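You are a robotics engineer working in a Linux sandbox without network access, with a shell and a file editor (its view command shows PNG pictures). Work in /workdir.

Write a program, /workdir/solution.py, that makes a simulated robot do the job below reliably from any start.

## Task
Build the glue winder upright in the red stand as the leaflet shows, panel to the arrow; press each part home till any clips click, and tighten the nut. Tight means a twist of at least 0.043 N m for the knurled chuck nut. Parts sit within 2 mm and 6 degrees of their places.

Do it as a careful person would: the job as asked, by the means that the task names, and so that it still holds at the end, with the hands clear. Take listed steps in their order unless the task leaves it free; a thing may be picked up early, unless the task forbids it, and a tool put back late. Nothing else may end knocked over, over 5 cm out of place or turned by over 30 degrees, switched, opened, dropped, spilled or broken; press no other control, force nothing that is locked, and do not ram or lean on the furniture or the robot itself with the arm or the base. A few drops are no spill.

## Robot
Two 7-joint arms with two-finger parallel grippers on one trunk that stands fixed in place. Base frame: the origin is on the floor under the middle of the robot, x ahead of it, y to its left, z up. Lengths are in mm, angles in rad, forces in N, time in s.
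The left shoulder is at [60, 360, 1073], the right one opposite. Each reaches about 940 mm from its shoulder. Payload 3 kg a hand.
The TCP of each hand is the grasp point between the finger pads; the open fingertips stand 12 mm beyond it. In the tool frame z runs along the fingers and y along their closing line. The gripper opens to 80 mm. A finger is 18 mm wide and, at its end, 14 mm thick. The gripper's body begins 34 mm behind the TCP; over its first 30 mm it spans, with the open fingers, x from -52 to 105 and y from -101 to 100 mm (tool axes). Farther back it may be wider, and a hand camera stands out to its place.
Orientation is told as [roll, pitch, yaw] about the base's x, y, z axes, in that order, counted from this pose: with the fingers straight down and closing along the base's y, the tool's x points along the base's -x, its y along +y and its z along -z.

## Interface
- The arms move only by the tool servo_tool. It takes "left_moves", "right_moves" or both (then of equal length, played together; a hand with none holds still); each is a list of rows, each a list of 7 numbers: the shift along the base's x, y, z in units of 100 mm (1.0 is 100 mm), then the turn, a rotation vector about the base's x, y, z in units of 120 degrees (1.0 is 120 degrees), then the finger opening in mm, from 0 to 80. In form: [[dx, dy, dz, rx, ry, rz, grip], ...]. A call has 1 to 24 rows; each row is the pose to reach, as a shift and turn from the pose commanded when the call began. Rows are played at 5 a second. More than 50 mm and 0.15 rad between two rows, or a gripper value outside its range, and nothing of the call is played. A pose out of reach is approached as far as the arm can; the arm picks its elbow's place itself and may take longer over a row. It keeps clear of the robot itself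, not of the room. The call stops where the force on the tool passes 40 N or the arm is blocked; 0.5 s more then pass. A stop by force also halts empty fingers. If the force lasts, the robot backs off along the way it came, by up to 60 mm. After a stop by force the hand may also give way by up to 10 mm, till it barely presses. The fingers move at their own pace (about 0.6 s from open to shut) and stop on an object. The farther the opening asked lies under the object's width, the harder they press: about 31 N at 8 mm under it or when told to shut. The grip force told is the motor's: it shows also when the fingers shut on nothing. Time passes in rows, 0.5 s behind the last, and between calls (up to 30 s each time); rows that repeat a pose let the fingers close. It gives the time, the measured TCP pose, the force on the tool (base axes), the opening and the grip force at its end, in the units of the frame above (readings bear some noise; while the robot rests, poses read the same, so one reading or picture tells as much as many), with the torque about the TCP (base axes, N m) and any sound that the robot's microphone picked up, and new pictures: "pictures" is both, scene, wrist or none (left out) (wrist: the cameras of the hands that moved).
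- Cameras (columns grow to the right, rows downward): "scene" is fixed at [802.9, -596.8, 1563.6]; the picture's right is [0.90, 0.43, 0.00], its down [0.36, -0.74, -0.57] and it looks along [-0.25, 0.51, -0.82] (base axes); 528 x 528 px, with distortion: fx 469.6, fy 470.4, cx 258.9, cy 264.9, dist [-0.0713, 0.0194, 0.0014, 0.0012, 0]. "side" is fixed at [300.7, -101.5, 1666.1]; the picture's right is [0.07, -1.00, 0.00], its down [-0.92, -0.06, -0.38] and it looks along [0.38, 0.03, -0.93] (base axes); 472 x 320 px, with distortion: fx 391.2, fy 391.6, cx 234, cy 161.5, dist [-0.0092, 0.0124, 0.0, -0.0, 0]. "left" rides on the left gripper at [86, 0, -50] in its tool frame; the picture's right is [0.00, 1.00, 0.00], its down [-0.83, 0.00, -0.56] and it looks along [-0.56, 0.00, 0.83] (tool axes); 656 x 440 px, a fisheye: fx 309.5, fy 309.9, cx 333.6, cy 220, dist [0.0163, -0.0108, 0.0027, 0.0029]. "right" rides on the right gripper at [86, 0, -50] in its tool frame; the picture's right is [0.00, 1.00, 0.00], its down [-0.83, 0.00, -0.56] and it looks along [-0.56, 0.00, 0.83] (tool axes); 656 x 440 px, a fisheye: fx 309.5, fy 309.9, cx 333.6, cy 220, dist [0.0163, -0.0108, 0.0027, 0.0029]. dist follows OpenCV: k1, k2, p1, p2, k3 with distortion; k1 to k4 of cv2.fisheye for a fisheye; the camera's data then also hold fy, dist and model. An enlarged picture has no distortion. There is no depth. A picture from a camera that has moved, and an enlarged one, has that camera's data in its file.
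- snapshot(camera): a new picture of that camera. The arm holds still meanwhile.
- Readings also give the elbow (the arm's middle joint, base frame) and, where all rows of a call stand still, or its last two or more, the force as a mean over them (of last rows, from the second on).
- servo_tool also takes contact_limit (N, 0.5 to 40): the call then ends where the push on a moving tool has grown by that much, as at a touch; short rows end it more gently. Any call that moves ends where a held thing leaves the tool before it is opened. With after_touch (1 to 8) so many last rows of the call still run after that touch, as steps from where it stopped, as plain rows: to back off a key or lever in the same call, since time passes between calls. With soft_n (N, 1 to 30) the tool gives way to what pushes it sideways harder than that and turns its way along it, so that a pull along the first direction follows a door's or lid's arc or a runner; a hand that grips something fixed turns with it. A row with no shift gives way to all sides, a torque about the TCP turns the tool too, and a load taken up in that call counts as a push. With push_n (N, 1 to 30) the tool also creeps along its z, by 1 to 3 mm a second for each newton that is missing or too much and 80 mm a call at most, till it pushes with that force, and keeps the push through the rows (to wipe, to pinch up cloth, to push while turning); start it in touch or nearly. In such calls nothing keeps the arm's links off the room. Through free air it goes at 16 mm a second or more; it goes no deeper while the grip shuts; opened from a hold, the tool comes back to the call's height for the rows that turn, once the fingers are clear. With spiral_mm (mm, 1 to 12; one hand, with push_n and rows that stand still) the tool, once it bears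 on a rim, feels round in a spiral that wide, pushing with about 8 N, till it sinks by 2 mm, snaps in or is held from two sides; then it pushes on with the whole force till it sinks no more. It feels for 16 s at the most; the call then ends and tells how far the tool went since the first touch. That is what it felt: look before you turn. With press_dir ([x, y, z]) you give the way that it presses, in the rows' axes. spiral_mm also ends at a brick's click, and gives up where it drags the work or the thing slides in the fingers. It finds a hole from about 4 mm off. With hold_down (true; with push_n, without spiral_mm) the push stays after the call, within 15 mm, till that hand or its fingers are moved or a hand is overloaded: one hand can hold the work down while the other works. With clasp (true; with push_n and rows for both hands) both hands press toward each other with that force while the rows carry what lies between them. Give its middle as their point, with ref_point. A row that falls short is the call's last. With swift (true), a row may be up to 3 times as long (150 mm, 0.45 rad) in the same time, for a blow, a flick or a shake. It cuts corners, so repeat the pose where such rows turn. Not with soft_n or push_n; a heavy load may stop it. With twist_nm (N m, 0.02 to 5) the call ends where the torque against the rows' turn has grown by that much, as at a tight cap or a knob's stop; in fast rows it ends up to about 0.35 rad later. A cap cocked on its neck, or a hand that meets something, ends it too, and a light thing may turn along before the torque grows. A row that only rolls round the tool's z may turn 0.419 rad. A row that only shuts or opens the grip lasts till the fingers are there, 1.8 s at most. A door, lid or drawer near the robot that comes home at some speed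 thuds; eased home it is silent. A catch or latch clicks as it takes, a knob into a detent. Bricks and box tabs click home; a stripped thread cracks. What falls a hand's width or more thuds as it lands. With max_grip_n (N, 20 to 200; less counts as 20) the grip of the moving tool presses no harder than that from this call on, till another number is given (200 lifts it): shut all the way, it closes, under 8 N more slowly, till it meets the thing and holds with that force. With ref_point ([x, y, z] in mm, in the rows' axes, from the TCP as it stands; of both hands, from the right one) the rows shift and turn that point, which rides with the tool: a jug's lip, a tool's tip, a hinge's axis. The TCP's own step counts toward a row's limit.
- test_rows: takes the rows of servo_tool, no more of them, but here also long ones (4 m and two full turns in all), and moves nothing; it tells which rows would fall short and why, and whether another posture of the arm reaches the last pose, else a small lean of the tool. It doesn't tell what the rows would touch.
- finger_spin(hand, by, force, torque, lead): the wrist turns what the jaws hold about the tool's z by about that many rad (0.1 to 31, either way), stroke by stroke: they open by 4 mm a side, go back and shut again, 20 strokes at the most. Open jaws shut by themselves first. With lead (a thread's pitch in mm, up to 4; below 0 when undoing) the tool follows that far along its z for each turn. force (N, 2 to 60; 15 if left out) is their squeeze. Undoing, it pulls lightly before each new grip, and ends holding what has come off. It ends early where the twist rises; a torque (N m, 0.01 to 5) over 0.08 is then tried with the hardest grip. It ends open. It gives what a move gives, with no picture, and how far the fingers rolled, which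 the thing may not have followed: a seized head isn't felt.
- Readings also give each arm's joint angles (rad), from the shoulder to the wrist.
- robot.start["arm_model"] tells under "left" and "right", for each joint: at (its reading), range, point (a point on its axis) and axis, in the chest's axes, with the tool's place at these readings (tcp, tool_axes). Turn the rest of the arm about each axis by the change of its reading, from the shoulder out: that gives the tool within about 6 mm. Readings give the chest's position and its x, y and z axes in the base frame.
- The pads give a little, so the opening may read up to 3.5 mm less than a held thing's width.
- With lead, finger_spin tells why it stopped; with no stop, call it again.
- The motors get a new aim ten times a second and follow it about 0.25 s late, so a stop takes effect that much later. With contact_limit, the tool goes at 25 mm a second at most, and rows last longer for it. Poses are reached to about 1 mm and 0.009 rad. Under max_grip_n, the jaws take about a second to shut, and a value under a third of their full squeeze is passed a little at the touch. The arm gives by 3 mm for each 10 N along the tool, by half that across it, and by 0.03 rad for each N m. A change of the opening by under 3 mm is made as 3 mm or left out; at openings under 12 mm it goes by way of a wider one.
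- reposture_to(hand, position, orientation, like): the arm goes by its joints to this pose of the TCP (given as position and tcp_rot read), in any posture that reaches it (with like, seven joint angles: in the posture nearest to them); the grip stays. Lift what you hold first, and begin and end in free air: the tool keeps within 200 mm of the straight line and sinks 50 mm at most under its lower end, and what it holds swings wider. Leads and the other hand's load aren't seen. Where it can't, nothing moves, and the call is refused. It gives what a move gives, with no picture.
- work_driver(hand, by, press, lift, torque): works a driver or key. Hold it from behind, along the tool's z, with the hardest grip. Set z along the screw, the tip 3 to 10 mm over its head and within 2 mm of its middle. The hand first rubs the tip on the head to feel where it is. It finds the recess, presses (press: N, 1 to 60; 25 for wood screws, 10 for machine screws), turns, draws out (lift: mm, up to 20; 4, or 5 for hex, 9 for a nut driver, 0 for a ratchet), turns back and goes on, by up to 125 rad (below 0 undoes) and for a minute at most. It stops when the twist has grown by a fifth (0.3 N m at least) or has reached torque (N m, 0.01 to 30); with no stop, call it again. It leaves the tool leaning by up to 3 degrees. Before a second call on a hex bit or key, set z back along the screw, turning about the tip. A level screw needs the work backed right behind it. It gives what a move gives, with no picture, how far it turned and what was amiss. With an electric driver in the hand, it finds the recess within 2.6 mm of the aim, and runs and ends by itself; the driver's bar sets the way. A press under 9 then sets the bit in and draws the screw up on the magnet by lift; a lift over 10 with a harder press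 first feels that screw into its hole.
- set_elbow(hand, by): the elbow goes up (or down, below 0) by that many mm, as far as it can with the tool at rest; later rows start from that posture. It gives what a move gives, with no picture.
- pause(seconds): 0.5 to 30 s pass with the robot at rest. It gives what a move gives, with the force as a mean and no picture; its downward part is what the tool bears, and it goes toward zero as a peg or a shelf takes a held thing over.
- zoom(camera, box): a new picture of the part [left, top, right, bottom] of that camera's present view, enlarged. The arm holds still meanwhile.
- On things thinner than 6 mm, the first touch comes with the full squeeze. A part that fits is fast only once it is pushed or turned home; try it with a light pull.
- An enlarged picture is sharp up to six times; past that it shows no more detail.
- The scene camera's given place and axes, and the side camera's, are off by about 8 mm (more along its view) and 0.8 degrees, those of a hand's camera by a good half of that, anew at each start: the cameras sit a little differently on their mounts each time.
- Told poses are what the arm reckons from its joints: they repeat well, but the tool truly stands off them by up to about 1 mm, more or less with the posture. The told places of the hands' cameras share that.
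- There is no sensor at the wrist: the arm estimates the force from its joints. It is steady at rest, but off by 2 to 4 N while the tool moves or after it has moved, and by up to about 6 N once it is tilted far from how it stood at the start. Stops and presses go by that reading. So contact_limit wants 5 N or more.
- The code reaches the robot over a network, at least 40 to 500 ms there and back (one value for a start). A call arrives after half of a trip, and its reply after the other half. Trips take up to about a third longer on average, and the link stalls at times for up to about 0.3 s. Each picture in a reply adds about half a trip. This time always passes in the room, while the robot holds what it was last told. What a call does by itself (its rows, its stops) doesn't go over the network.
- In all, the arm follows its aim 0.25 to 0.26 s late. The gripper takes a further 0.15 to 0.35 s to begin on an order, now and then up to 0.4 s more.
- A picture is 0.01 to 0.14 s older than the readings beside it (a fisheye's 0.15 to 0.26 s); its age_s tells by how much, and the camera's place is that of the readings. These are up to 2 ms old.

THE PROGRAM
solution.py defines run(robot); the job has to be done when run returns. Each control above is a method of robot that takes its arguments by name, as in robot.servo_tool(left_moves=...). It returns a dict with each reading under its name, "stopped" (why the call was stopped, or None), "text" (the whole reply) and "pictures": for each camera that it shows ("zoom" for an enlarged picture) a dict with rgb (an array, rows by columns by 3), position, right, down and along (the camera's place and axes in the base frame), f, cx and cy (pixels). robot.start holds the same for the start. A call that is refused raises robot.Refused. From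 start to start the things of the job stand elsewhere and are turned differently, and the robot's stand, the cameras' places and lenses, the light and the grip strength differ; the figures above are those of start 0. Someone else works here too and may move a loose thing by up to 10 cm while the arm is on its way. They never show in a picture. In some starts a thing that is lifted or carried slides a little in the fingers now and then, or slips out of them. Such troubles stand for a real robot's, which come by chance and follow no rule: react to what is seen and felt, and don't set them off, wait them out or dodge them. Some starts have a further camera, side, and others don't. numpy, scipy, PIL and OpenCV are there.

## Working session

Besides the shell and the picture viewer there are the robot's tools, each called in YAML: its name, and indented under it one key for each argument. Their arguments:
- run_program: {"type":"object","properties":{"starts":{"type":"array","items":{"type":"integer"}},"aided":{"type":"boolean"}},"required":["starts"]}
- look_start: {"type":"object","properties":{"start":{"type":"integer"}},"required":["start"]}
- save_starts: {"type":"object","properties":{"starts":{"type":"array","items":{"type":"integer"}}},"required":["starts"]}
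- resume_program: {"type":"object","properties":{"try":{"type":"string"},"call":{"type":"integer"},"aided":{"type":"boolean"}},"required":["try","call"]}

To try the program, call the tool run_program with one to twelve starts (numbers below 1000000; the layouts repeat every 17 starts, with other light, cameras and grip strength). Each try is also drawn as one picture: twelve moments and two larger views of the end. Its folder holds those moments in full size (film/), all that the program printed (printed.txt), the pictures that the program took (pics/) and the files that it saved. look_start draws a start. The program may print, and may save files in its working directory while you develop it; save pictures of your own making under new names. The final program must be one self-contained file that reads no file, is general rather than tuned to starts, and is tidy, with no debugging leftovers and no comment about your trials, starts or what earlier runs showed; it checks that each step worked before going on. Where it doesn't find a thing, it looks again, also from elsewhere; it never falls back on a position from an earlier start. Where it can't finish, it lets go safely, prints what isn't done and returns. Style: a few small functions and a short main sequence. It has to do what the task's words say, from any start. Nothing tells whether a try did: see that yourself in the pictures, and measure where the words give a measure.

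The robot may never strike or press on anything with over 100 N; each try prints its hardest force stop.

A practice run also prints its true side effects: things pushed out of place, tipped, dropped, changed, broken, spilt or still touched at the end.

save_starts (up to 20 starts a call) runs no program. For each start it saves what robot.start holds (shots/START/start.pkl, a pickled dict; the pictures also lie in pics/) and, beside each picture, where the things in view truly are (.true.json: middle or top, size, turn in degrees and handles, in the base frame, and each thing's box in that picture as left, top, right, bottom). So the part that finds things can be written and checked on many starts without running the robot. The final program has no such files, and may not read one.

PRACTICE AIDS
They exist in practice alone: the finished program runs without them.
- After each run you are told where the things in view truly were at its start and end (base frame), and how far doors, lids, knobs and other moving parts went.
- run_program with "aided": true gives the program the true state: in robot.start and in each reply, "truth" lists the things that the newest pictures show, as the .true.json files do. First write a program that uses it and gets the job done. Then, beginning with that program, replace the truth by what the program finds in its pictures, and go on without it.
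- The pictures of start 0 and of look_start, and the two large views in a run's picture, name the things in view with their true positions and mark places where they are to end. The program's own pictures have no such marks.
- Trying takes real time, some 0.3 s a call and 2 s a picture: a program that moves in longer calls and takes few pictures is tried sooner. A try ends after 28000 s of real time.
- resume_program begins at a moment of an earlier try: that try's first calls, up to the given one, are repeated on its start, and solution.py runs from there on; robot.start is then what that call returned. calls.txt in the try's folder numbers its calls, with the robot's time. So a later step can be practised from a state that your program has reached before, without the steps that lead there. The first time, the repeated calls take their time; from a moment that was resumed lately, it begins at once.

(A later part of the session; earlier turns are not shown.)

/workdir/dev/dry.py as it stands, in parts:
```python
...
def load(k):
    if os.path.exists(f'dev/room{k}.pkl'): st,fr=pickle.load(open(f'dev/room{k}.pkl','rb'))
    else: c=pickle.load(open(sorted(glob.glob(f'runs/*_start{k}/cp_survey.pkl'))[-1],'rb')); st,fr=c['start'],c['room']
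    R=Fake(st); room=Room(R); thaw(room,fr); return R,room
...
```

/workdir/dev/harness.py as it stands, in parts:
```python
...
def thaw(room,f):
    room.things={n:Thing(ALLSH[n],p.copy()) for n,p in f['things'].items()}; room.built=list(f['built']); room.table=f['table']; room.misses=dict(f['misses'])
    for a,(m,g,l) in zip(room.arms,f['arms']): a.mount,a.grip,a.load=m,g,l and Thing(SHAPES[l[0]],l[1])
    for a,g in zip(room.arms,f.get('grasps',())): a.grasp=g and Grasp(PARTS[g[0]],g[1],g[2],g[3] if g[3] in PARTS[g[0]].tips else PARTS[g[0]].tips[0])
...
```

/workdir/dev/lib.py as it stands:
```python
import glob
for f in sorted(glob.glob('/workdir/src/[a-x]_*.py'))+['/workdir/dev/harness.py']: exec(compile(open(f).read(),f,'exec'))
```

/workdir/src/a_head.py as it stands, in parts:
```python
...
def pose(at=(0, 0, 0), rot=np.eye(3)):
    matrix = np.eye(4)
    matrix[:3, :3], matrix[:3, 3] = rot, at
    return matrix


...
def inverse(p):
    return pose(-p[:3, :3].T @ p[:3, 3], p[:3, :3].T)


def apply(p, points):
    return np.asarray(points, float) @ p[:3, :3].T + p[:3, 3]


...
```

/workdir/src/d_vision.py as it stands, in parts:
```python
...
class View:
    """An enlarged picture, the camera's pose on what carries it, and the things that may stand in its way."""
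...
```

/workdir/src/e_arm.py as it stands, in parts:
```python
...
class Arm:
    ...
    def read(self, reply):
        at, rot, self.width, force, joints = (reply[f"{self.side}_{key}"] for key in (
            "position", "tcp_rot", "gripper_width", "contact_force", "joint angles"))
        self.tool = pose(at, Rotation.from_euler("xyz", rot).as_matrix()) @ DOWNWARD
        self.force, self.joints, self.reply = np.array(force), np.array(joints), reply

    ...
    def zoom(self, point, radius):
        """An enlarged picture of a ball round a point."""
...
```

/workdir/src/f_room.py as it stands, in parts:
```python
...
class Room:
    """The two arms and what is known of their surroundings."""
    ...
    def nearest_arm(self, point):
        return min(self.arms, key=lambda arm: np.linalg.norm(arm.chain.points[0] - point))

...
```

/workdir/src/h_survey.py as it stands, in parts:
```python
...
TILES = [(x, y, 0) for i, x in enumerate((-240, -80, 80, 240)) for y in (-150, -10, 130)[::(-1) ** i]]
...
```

View /tmp/a.jpg

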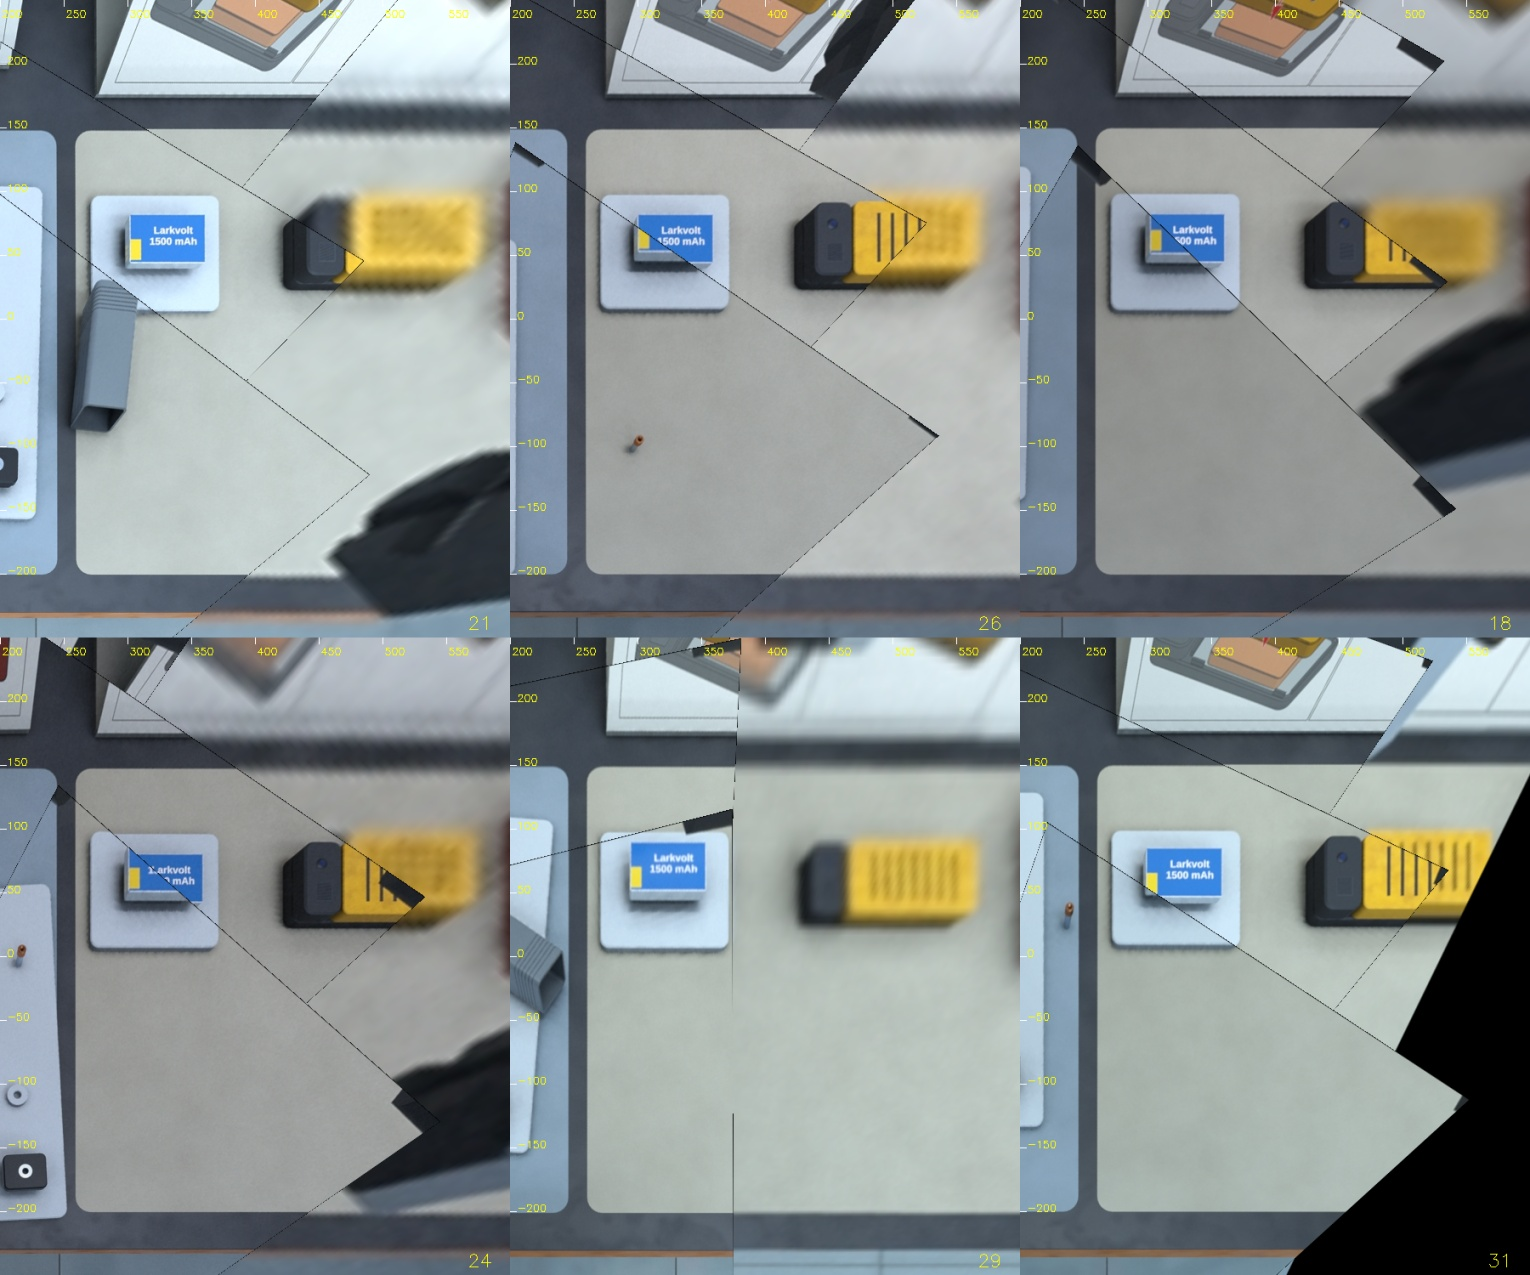

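```bash
cd /workdir; cat runs/028_start35/pics/020_zoom.json 2>/dev/null | head -c 700; ls runs/028_start35/pics/*zoom.png | xargs -n1 basename | tr '\n' ' ' | sed 's/_zoom.png//g'; cat > dev/resurvey.py <<'E'
import os; os.environ['OPENBLAS_NUM_THREADS']='1'
exec(open('/workdir/dev/lib.py').read()); cv2.setNumThreads(1)
import types, glob, json
def pics(run):
    c=pickle.load(open(f'runs/{run}/cp_survey.pkl','rb')); room=Room(types.SimpleNamespace(start=c['start'])); nominal={a.side:a.mount for a in room.arms}; thaw(room,c['room'])
    out=[]
    for f in sorted(glob.glob(f'runs/{run}/pics/*zoom.png')):
        j=json.load(open(f[:-3]+'json'))
        if 'position' not in j: continue
        out.append((f,j))
    return room,nominal,out
if __name__=='__main__':
    room,nom,out=pics(sys.argv[1])
    for f,j in out[:34]: print(f[-12:],np.round(j['position']),round(j['f']),{k:v for k,v in j.items() if k in('camera','box')})
E
python3 dev/resurvey.py 028_start35
```

```text
002 005 007 011 014 016 019 023 025 030 032 035 037 041 043 047 050 052 056 059 061 064 066 069 071 074 076 079 081 082 083 084 085 087 088 089 090 091 092 093 094 096 098 101 105 107 115 116 118 119 132 133 136 139 147 148 150 151 155 156 160 162 164 167 170 172 174 176 178 181 183 185 188 189 190 191 193 194 195 196 198 200 202 204 208 210 212 215 217 219 222 224 226 228 230 232 236 238 240 242 244 245 248 250 252 255 257 259 262 264 266 268 270 272 275 278 280 282 285 287 289 291 294 296 298 300 302 305 002_zoom.png [ 387.  245. 1163.] 304 {}
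005_zoom.png [ 387. -245. 1164.] 304 {}
007_zoom.png [ 460. -140. 1039.] 1147 {}
011_zoom.png [478.  27. 965.] 1281 {}
014_zoom.png [478.  27. 965.] 396 {}
016_zoom.png [ 467. -144.  965.] 1286 {}
019_zoom.png [ 466. -144.  965.] 468 {}
023_zoom.png [643.  74. 965.] 1290 {}
025_zoom.png [643.  74. 965.] 575 {}
030_zoom.png [ 464. -136.  962.] 1282 {}
032_zoom.png [ 463. -136.  962.] 393 {}
035_zoom.png [ 578. -212.  962.] 1281 {}
037_zoom.png [ 578. -212.  962.] 467 {}
041_zoom.png [481.  34. 962.] 1281 {}
043_zoom.png [481.  34. 962.] 568 {}
047_zoom.png [ 291.  196. 1036.] 732 {}
050_zoom.png [ 368.  255. 1035.] 733 {}
052_zoom.png [ 488.  158. 1035.] 732 {}
056_zoom.png [ 228. -129. 1032.] 734 {}
059_zoom.png [ 405. -109. 1032.] 735 {}
061_zoom.png [ 302. -202. 1032.] 730 {}
064_zoom.png [ 394. -270. 1033.] 735 {}
066_zoom.png [ 499. -188. 1032.] 734 {}
069_zoom.png [ 603.  -99. 1031.] 739 {}
071_zoom.png [ 704. -185. 1031.] 738 {}
074_zoom.png [ 602. -269. 1032.] 734 {}
076_zoom.png [ 501. -346. 1032.] 735 {}
079_zoom.png [ 439. -273.  935.] 2273 {}
081_zoom.png [466.  35. 945.] 1454 {}
082_zoom.png [466.  35. 945.] 1454 {}
083_zoom.png [466.  35. 945.] 1454 {}
084_zoom.png [466.  35. 945.] 1454 {}
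085_zoom.png [466.  35. 945.] 1454 {}
087_zoom.png [466.  35. 945.] 1454 {}
```

```bash
cd /workdir; cat >> dev/resurvey.py <<'E'
E
cat > dev/tiles.py <<'E'
import sys; args=sys.argv[1:]; sys.argv=sys.argv[:1]
exec(open('dev/resurvey.py').read().split("if __name__")[0])
def tiles(run):
    room,nom,out=pics(run); views=[]
    for f,j in [(f,j) for f,j in out[14:] if 600<j['f']<900][:12]:
        cam=pose(j['position'],Rotation.from_matrix(np.transpose([j[k] for k in('right','down','along')])).as_matrix())
        p=cam[:3,3]+cam[:3,2]*(room.table-cam[2,3])/cam[2,2]
        tp=apply(room.things['stand'].pose,TILES); arm=room.nearest_arm(tp[np.linalg.norm(tp-p,axis=1).argmin()])
        if 'tool_like' not in j: pass
        pic=dict(rgb=cv2.imread(f)[...,::-1].copy(),f=j['f'],cx=j['cx'],cy=j['cy']); v=View(pic,cam,inverse(nom[arm.side])@nom[arm.side]); v.arm=arm; v.f=f; views.append(v)
    return room,nom,views
E
python3 - <<'E'
import json,glob
print(json.load(open('/workdir/runs/028_start35/pics/052_zoom.json')))
E
```

```text
{'position': [488.2, 157.8, 1035.2], 'right': [0.4302, 0.9027, -0.0028], 'down': [0.7463, -0.354, 0.5636], 'along': [0.5079, -0.2446, -0.8261], 'f': 732.3, 'cx': 328.0, 'cy': 426.2, 'age_s': 0.213}
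```

```bash
cd /workdir; ls; ls src dev; wc -l src/*.py; cat src/a_head.py src/b_shape.py
```

```text
dev
pics
runs
shots
solution.py
src
start0
summ.py
dev:
F.pkl
P0.pkl
base0.py
board.py
cal1.pkl
cal1.py
cal2.pkl
cal2.py
cal3.py
col1.pkl
col1.py
crop1.py
det1.py
det2.py
det3.py
det4.py
dry.py
dryall.sh
e1.py
e2.py
e3.py
e4.py
e5.py
e6.py
e7.py
fit3.pkl
fitdims.py
harness.py
harness2.py
kit.py
lay.py
layouts.pkl
leaf.py
lib.py
m1.py
m2.py
m3.py
mk.sh
mont.py
n.py
plan1.py
plan2.py
plan3.py
rect.py
res.sh
resume0.pkl
resurvey.py
rib.py
room18.pkl
room19.pkl
room20.pkl
room21.pkl
room22.pkl
room23.pkl
room24.pkl
room25.pkl
room26.pkl
room29.pkl
room31.pkl
room33.pkl
specs.py
stands.py
tiles.py
tri.py
tri2.py
tri3.py
tri4.py
tri5.py
tri6.py
tri7.py
v.py
why.py
why2.py

src:
a_head.py
b_shape.py
c_models.py
c_parts.py
d_vision.py
d_wsearch.py
e_arm.py
f_room.py
h_survey.py
i_plan.py
j_hands.py
k_build.py
   72 src/a_head.py
  150 src/b_shape.py
   95 src/c_models.py
   59 src/c_parts.py
  191 src/d_vision.py
   69 src/d_wsearch.py
  175 src/e_arm.py
  169 src/f_room.py
  131 src/h_survey.py
  184 src/i_plan.py
  111 src/j_hands.py
  140 src/k_build.py
 1546 total
"""Builds the glue winder in the red stand, part by part, as its leaflet shows.

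Every part has a small 3D model. Its pose is found by fitting the model's edges to enlarged pictures of the
hand cameras. One hand carries a part, the other one looks on, and each step is checked before the next begins.
Lengths are in mm, forces in N, and poses are 4 x 4 matrices in the base frame.
"""
import itertools
from dataclasses import dataclass, replace

import cv2
import numpy as np
from scipy.spatial import cKDTree
from scipy.spatial.transform import Rotation

X, Y, Z = np.eye(3)


class Trouble(Exception):
    """A step did not work."""


# ---------------------------------------------------------------- poses

def pose(at=(0, 0, 0), rot=np.eye(3)):
    matrix = np.eye(4)
    matrix[:3, :3], matrix[:3, 3] = rot, at
    return matrix


def shift(x=0.0, y=0.0, z=0.0):
    return pose((x, y, z))


def turn(axis, degrees):
    return pose(rot=Rotation.from_rotvec(np.radians(degrees) * np.asarray(axis, float)).as_matrix())


def nudge(step):
    """The pose for a shift and a rotation vector, six numbers in all."""
    return pose(step[:3], Rotation.from_rotvec(step[3:]).as_matrix())


def inverse(p):
    return pose(-p[:3, :3].T @ p[:3, 3], p[:3, :3].T)


def apply(p, points):
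    return np.asarray(points, float) @ p[:3, :3].T + p[:3, 3]


def unit(v):
    v = np.asarray(v, float)
    return v / (np.linalg.norm(v, axis=-1, keepdims=True) + 1e-12)


def rotvec(a, b):
    """The rotation vector that turns pose a into pose b, in the base's axes."""
    return Rotation.from_matrix(b[:3, :3] @ a[:3, :3].T).as_rotvec()


def angle(a, b):
    return np.degrees(np.linalg.norm(rotvec(a, b)))


def distance(a, b):
    return np.linalg.norm(a[:3, 3] - b[:3, 3])


def heading(v):
    return np.degrees(np.arctan2(v[1], v[0]))


# ---------------------------------------------------------------- shapes

# The ranges of hue (degrees), saturation and brightness in which each colour may show.
COLOURS = {
    "red": ((-12, 12), (0.3, 1), (0.15, 1)), "copper": ((10, 32), (0.24, 1), (0.2, 1)),
    "orange": ((17, 35), (0.33, 1), (0.12, 1)), "gold": ((38, 62), (0.26, 1), (0.12, 1)),
    "green": ((125, 180), (0.25, 1), (0.08, 1)), "blue": ((212, 232), (0.45, 1), (0.22, 1)),
    "black": ((-30, 330), (0, 0.5), (0, 0.33)), "white": ((-30, 330), (0, 0.15), (0.25, 1)),
    "steel": ((-30, 330), (0, 0.38), (0.3, 1)), "grey": ((-30, 330), (0, 0.38), (0.2, 1)),
    "any": ((-30, 330), (0, 1), (0, 1)),
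}


def outline(z, a, b=None, r=None):
    """28 points round a rounded rectangle a x b at height z, or round a circle of diameter a."""
    b, r = (a, a / 2) if b is None else (b, r)
    arc = np.radians(np.arange(4)[:, None] * 90 + np.linspace(0, 90, 7)).ravel()
    corner = np.repeat([[1, 1], [-1, 1], [-1, -1], [1, -1]], 7, axis=0) * (a / 2 - r, b / 2 - r)
    return np.c_[corner + r * np.c_[np.cos(arc), np.sin(arc)], np.full(28, float(z))]


def solid(*profile, at=np.eye(4)):
    """A skin over outlines, listed from the bottom's middle outward and up; a word sets the colour from there on."""
    rings, colours, colour = [], [], None
    for item in profile:
        if isinstance(item, str):
            colour = item
        else:
            rings.append(apply(at, outline(*item) if isinstance(item, tuple) else item))
            colours.append(colour)
    return np.array(rings), colours[1:]


def patch(colour, corners, at):
    """A flat, printed mark with these corners (anticlockwise), just over the plane z = 0 of the pose."""
    ring = np.asarray(corners, float)[np.arange(28) * len(corners) // 28, :2]
    return solid(colour, np.c_[ring, np.zeros(28)], np.tile([*ring.mean(axis=0), 0], (28, 1)), at=at @ shift(z=0.05))


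class Shape:
    """The triangles of some solids, with dots on their faces and points on all edges that may show in a picture."""

    def __init__(self, *solids, spacing=1.0, dots=300):
        triangles, self.colours, edges = [], [], []
        for rings, colours in solids:
            ahead = np.roll(rings, -1, axis=1)
            normals = unit(np.cross(ahead[1:] - rings[:-1], rings[1:] - ahead[:-1]))
            for i, colour in enumerate(colours):
                for corners in ((rings[i], ahead[i], ahead[i + 1]), (rings[i], ahead[i + 1], rings[i + 1])):
                    band = np.stack(corners, axis=1)
                    band = band[np.linalg.norm(np.cross(band[:, 1] - band[:, 0], band[:, 2] - band[:, 0]), axis=1) > 1e-6]
                    triangles.append(band)
                    self.colours += [colour] * len(band)
                real = np.flatnonzero(np.linalg.norm(normals[i], axis=1) > 0.5)
                edges += [(rings[i, k], rings[i + 1, k], normals[i, j], normals[i, k], False)
                          for j, k in zip(np.roll(real, 1), real)]
            for i in range(len(rings)):
                below, above = max(i - 1, 0), min(i, len(colours) - 1)
                border = below == above or colours[below] != colours[above]
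                edges += [(p, q, m, n, border) for p, q, m, n in zip(rings[i], ahead[i], normals[below], normals[above])]
        self.triangles, self.colours = np.concatenate(triangles), np.array(self.colours)
        self.low, self.high = self.triangles.min(axis=(0, 1)), self.triangles.max(axis=(0, 1))
        self.middle, self.radius = (self.low + self.high) / 2, np.linalg.norm(self.high - self.low) / 2
        self._sample([e for e in edges if np.linalg.norm(e[1] - e[0]) > 1e-3], spacing)
        self._sprinkle(dots)
        self.sketches = {}

    def _sprinkle(self, count):
        first, second, third = self.triangles.transpose(1, 0, 2)
        normals = np.cross(second - first, third - first)
        areas = np.cumsum(np.linalg.norm(normals, axis=1))
        face = np.searchsorted(areas, (np.arange(count) + 0.5) / count * areas[-1])
        shares = np.random.default_rng(0).dirichlet([1, 1, 1], count)
        self.dots, self.normals = np.einsum("nk,nkj->nj", shares, self.triangles[face]), unit(normals[face])
        self.dot_colours = np.array([list(COLOURS).index(colour) for colour in self.colours[face]])

    def _sample(self, edges, spacing):
        start, end, first, second, border = map(np.array, zip(*edges))
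        length = np.linalg.norm(end - start, axis=1)
        count = np.ceil(length / spacing).astype(int)
        edge = np.repeat(np.arange(len(count)), count)
        share = (np.arange(len(edge)) - np.repeat(np.cumsum(count) - count, count) + 0.5) / count[edge]
        self.points = start[edge] + share[:, None] * (end - start)[edge]
        self.tangents, self.lengths = unit(end - start)[edge], (length / count)[edge]
        self.sides = np.stack([first[edge], second[edge]])
        self.marked = (border | (np.sum(first * second, axis=1) < 0.8))[edge]

    def first_hits(self, eye, rays):
        """How far along each ray from the eye the shape is met, in ray lengths, and on which triangle."""
        corners = self.triangles - eye
        walls = np.cross(corners[:, [2, 0, 1]], corners[:, [1, 2, 0]])
        volume = np.sum(walls[:, 0] * corners[:, 0], axis=1)
        facing = np.flatnonzero(volume > 1e-6)
        if not len(facing):
            return np.full(len(rays), np.inf), np.zeros(len(rays), int)
        shares = [rays @ (walls[facing, k] / volume[facing, None]).T for k in range(3)]
        nearness = np.where((shares[0] >= 0) & (shares[1] >= 0) & (shares[2] >= 0), sum(shares), 0)
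        return 1 / np.maximum(nearness.max(axis=1), 1e-9), facing[nearness.argmax(axis=1)]

    def edges_from(self, eye):
        """The numbers of the edge points that show from the eye, and how much each counts."""
        facing = np.sum(self.sides * (eye - self.points), axis=2) > 0
        rim = facing[0] != facing[1]
        chosen = np.flatnonzero(rim | (self.marked & facing[0]))
        chosen = chosen[~self.hides(eye, self.points[chosen])]
        return chosen, self.lengths[chosen] * np.where(rim[chosen], 1, 0.5)

    def dots_from(self, eye):
        chosen = np.flatnonzero(np.sum(unit(eye - self.dots) * self.normals, axis=1) > 0.2)
        return chosen[~self.hides(eye, self.dots[chosen])]

    def sketch_from(self, eye):
        """Fewer edge points with their weights, and dots, as they show from about there; kept for the next time."""
        away = np.linalg.norm(eye - self.middle)
        key = (*np.round(7 * (eye - self.middle) / away), np.round(np.log(away)))
        if key not in self.sketches:
            chosen, weights = self.edges_from(eye)
            shares = np.searchsorted(np.cumsum(weights), (np.arange(160) + 0.5) / 160 * weights.sum())
            kept, counts = np.unique(chosen[shares], return_counts=True)
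            self.sketches[key] = kept, counts, self.dots_from(eye)
        return self.sketches[key]

    def hides(self, eye, points):
        rays = points - eye
        return (1 - self.first_hits(eye, rays)[0]) * np.linalg.norm(rays, axis=1) > 0.25


@dataclass(eq=False)
class Thing:
    """A shape at a pose."""
    shape: Shape
    pose: np.ndarray

    @property
    def middle(self):
        return apply(self.pose, self.shape.middle)

    @property
    def dots(self):
        return apply(self.pose, self.shape.dots)

    def hides(self, eye, points):
        back = inverse(self.pose)
        eye, points = apply(back, eye), apply(back, points)
        rays = unit(points - eye)
        near = np.linalg.norm(np.cross(rays, self.shape.middle - eye), axis=1) < self.shape.radius
        hidden = np.zeros(len(points), bool)
        if near.any():
            hidden[near] = self.shape.hides(eye, points[near])
        return hidden
```

```bash
cd /workdir; cat src/c_models.py src/c_parts.py
```

```text
# ---------------------------------------------------------------- the kit and the gripper

def slab(z, wide, near, far):
    return outline(z, wide, far - near, 0) + (0, (near + far) / 2, 0)


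def block(low, high, colour="steel"):
    size, foot = np.subtract(high, low), np.add(high, low)[:2] / 2
    return solid(colour, (0, 0), (0, *size[:2], 0), (size[2], *size[:2], 0), (size[2], 0), at=shift(*foot, low[2]))


def post(x, y, width, height):
    return solid("any", (0, width), (height, width), (height, 0), at=shift(x, y))


def at_pins(*profile):
    return [solid(*profile, at=shift(x=x)) for x in (-10.6, 10.6)]


def housing_shape():
    tube, bore, front = (32, 26, 4), (28.8, 22.8, 2.5), shift(y=-13) @ turn(X, 90)
    ribs = [item for z in np.arange(5.1, 21, 3) for item in ((z - 0.3, *tube), "any", (z + 0.3, *tube), "grey")]
    return Shape(solid("grey", (0, *bore), (0, *tube), *ribs, (90, *tube), (90, *bore), "any", (0, *bore)),
                 patch("black", [(-10, 25), (10, 25), (10, 84), (-10, 84)], front),
                 *[patch("blue", outline(0, 10), front @ shift(y=z, z=0.3)) for z in (33, 74)], dots=900)


STAND = Shape(
    solid("red", (0, 70, 70, 6.1), (12.45, 70, 70, 6.1), (13.25, 68.4, 68.4, 5.3), (13.25, 44.6, 38.6, 10.1),
          (19.25, 44.6, 38.6, 10.1), (19.25, 32.45, 26.45, 4), (13.3, 32.45, 26.45, 4), (13.3, 0)),
    patch("white", [(-26, -22.1), (-19, -32.2), (-12, -22.1)], shift(z=13.25)), dots=900)

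SHAPES = {
    "tail piece": Shape(solid(
        "black", (0, 0), (0, 32, 26, 4), (6.1, 32, 26, 4), (7.1, 30, 24, 3), (7.1, 28.4, 22.4, 2.7),
        (13.1, 28.4, 22.4, 2.7), (13.1, 25.9, 19.9, 1.5), (7.1, 25.9, 19.9, 1.5), (7.1, 0))),
    "contact board": Shape(solid(
        "blue", (0, 0), (0, 24.95, 19.15, 0.6), (2.3, 24.95, 19.15, 0.6), (2.3, 8.8), "steel", (3, 5.3), (3.2, 0))),
    "cell sleeve": Shape(
        solid("white", (0, 17), (0, 25, 18.75, 0.5), (27.1, 25, 18.75, 0.5), (27.1, 17), (0, 17)),
        *at_pins("white", (27.1, 2.45), (40.4, 2.45), (41.8, 1), (41.8, 0))),
    "cell": Shape(solid(
        "green", (0, 0), (0, 16.45), (27.75, 16.45), "red", (32.3, 16.45), (32.3, 6), "steel", (33.8, 6), (33.8, 0))),
    "control board": Shape(
        solid("green", (0, 0), (0, 26.6, 19.4, 0.7), (2.45, 26.6, 19.4, 0.7), (2.45, 8, 8, 0),
              "black", (2.75, 8, 8, 0), (2.75, 0)),
        *at_pins("green", (2.45, 3), (0, 3))),
    "motor mount": Shape(
        solid("orange", (0, 0), (0, 26.4, 19.25, 1.15), (13.9, 26.4, 19.25, 1.15), (13.9, 16, 12.5, 1),
              (5, 16, 12.5, 1), (5, 0)),
        *at_pins("orange", (13.9, 3.05), (0, 3.05))),
    "motor": Shape(solid(
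        "black", (0, 0), (0, 15.45, 12.05, 3.5), (2.5, 15.45, 12.05, 3.5), "steel", (20.35, 15.45, 12.05, 3.5),
        (20.85, 14.45, 11.05, 3), (20.85, 4), "gold", (22.85, 4), (22.85, 0))),
    "gearbox": Shape(solid(
        "gold", (0, 0), (0, 18.4, 14.9, 2.7), (18.35, 18.4, 14.9, 2.7), (18.35, 3),
        "steel", (42.3, 3), (43.4, 1.6), (43.4, 0))),
    "bearing": Shape(solid(
        "steel", (0, 4.8), (0, 12.7), (5.2, 12.7), (5.2, 10.05), "blue", (5.2, 6.55), "steel", (5.2, 4.8), (0, 4.8))),
    "housing": housing_shape(),
    "nose piece": Shape(solid(
        "black", (0, 4.4), (0, 28.3, 22.25, 3), (5.85, 28.3, 22.25, 3), (5.85, 32, 26, 4), (9.9, 32, 26, 4),
        (10.9, 30, 24, 3), (10.9, 10.3), "steel", (10.9, 4.4), "black", (0, 4.4))),
    "chuck body": Shape(solid(
        "gold", (0, 5), (0, 12.65), (10, 12.65), (10, 9.1), (18.7, 9.1), (18.7, 5.5), (0, 5))),
    "collet": Shape(solid(
        "steel", (0, 0), (0, 4.9), (9.45, 4.9), "copper", (9.45, 6.3), (13.15, 6.3), (13.15, 3.85), (11, 2.2), (11, 0))),
    "rod": Shape(solid("steel", (0, 0), (0, 1.86), (89.7, 1.86), (94.2, 1.45), (94.2, 0))),
    "nut": Shape(solid("blue", (0, 9), (0, 15.95), (15.6, 15.95), (15.6, 5.6), (14.6, 3), (0, 9))),
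}

FINGER = Shape(
    solid("black", slab(-4.9, 0, 5, 5), slab(-4.9, 17.1, 0, 9.45), slab(10.45, 17.1, 0, 9.45), slab(12.5, 10.65, 0, 9.45),
          slab(12.5, 0, 5, 5)),
    solid("white", slab(-4.9, 17.1, 9.45, 14.4), slab(10.45, 17.1, 9.45, 14.2), slab(12.5, 10.65, 9.45, 14.2),
          slab(12.5, 0, 12, 12)),
    solid("white", slab(-37.2, 19.7, 17.8, 28.4), slab(-22.05, 21, 17.4, 25.1), slab(-4.9, 17.1, 8.15, 15.65)),
    solid("white", slab(-37.2, 19.7, 11.5, 17.8), slab(-23.2, 21, 11.5, 17.4), slab(-22.05, 20.3, 12.7, 17.4),
          slab(-22.05, 0, 15, 15)), spacing=0.7)
PAD = np.array([[-8.7, 0, -4.7], [-8.7, 0, 10.3], [-5.8, 0, 12.55], [5.8, 0, 12.55], [8.7, 0, 10.3], [8.7, 0, -4.7]])
HAND = np.array([[(-21, -102, -100), (21, 102, -34)], [(-53, -20, -78), (-20, 20, -41)], [(70, -14, -84), (97, 14, -46)],
                 [(97, -14, -78), (108, 14, -55)], [(20, -9, -100), (80, 9, -66)], [(-46, -46, -150), (46, 46, -100)]], float)
PALM = Shape(*[block(*box) for box in HAND[:5]], spacing=50)

ROD_IN_HOLDER = Shape(solid("grey", (0, 13), (24, 13), (24, 3)), solid("any", (24, 1.86), (94.2, 1.86), (94.2, 0)))
BOLTS = Shape(block((-11, -53, 0), (11, 53, 3)), *[post(0, y, 9, 7) for y in (-44.5, 44.5)], dots=500)
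BOARD = Shape(solid("any", (0, 140, 260, 6), (5, 140, 260, 6), (5, 0)), spacing=4)
POSTS = {"left board": Shape(post(35, -98, 12, 12.5), post(-35, 30, 12, 12.5), dots=150),
         "right board": Shape(post(-35, -97, 10, 12.5), post(35, -97, 16, 10), post(35, -38, 17, 12), post(-35, 97, 13, 29))}
LEAFLET = Shape(solid("white", (-2, 0), (-2, 420, 326, 0), (0, 420, 326, 0), (0, 0), at=turn(X, 54) @ shift(y=163)),
                spacing=8, dots=2500)
NEXT_KIT = Shape(block((268, -95, 0), (480, 98, 20)),
                 solid("any", slab(0, 440, 168, 400), slab(270, 440, 364, 400), at=shift(x=488)), spacing=100, dots=4000)

UPRIGHT, UPSIDE_DOWN, ON_FRONT, ON_BACK, ON_SIDE = np.eye(4), turn(X, 180), turn(X, 90), turn(X, -90), turn(Y, 90)


@dataclass(eq=False)
class Part:
    """What the leaflet tells of a part. Heights on it count from its bottom, those in the build from the stand's foot."""
    name: str
    colour: str  # by which it is sought
    seat: float  # the height of its bottom over that of its last gate
    gates: dict  # the parts that guide it on its way down, each with the height on it where that begins
    tips: tuple  # the heights on it at which the fingertips may end, the best first
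    top: float  # the height up to which the pads can hold it
    sides: tuple = ()  # the turns of a hand that closes along its y at which it fits the fingers; none if it is round
    press: float = 4.0
    drop: float = 0.0  # how far over its seat it is let go, where the fingers can't follow it
    rests: tuple = (UPRIGHT,)  # how it is likely to lie
    mark: float = None  # the height up to which it catches the eye, if not all of it does

    @property
    def shape(self):
        return SHAPES[self.name]

    @property
    def base(self):
        return list(self.gates)[-1]

    def width(self, side):
        """How wide it is between the pads of a hand that is turned by side."""
        corners = self.shape.triangles.reshape(-1, 3)
        return 2 * np.max(corners[corners[:, 2] > self.tips[0]] @ turn(Z, side)[:3, 1])

    def stances(self, tumbled):
        """The rests and yaws in which to look for it: the likely ones, or all if it may have tumbled."""
        rests = (UPRIGHT, UPSIDE_DOWN, ON_FRONT, *((ON_BACK, ON_SIDE) if self.sides else ())) if tumbled else self.rests
        count = int(np.clip(self.shape.radius, 12, 30))
        return [(rest, 180 * i / count) for rest in rests
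                for i in range(2 * count if abs(rest[2, 2]) < 0.5 else count if self.sides else 1)]


ACROSS_Y, EITHER_WAY = (0, 180), (0, 180, 90, 270)
PARTS = {part.name: part for part in [
    Part("tail piece", "black", 14.1, {"stand": 19.25}, (8.6,), 13.1, EITHER_WAY, 8),
    Part("contact board", "blue", 7.1, {"tail piece": 13.1}, (0.4,), 2.3, ACROSS_Y, drop=6),
    Part("cell sleeve", "white", 9.5, {"tail piece": 13.1}, (12, 19, 5), 27.1, EITHER_WAY, 26, rests=(ON_FRONT,)),
    Part("cell", "green", 0.8, {"cell sleeve": 27.1}, (28.5, 8), 32.3, rests=(UPRIGHT, ON_FRONT)),
    Part("control board", "green", 34.55, {"cell sleeve": 41.8}, (-2.5, 0), 2.45, ACROSS_Y),
    Part("motor mount", "orange", 37.95, {"cell sleeve": 41.8}, (2, 9), 13.9, EITHER_WAY, 22),
    Part("motor", "steel", 5.1, {"motor mount": 13.9}, (10.5, 15), 20.4, EITHER_WAY, 10),
    Part("gearbox", "gold", 15.5, {"motor": 22.85}, (3, 14), 18.3, EITHER_WAY, 8),
    Part("bearing", "blue", 18.4, {"gearbox": 43.4}, (0.8,), 5.2),
    Part("housing", "grey", 7.1, {"gearbox": 18.35, "motor mount": 13.9, "tail piece": 13.1}, (64, 40, 10), 90,
         EITHER_WAY, rests=(ON_FRONT, ON_BACK), mark=24),
    Part("nose piece", "black", 84.15, {"gearbox": 43.4, "housing": 90}, (6.6,), 10.4, EITHER_WAY),
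    Part("chuck body", "gold", 35.0, {"gearbox": 43.4}, (0.8,), 10, rests=(ON_FRONT,)),
    Part("collet", "copper", 9.3, {"chuck body": 18.7}, (10.2,), 13.1),
    Part("rod", "steel", 1.0, {"collet": 13.15}, (66, 40), 94),
    Part("nut", "blue", 10.0, {"rod": 94.2, "chuck body": 18.7}, (3, 9), 15.6),
]}
```

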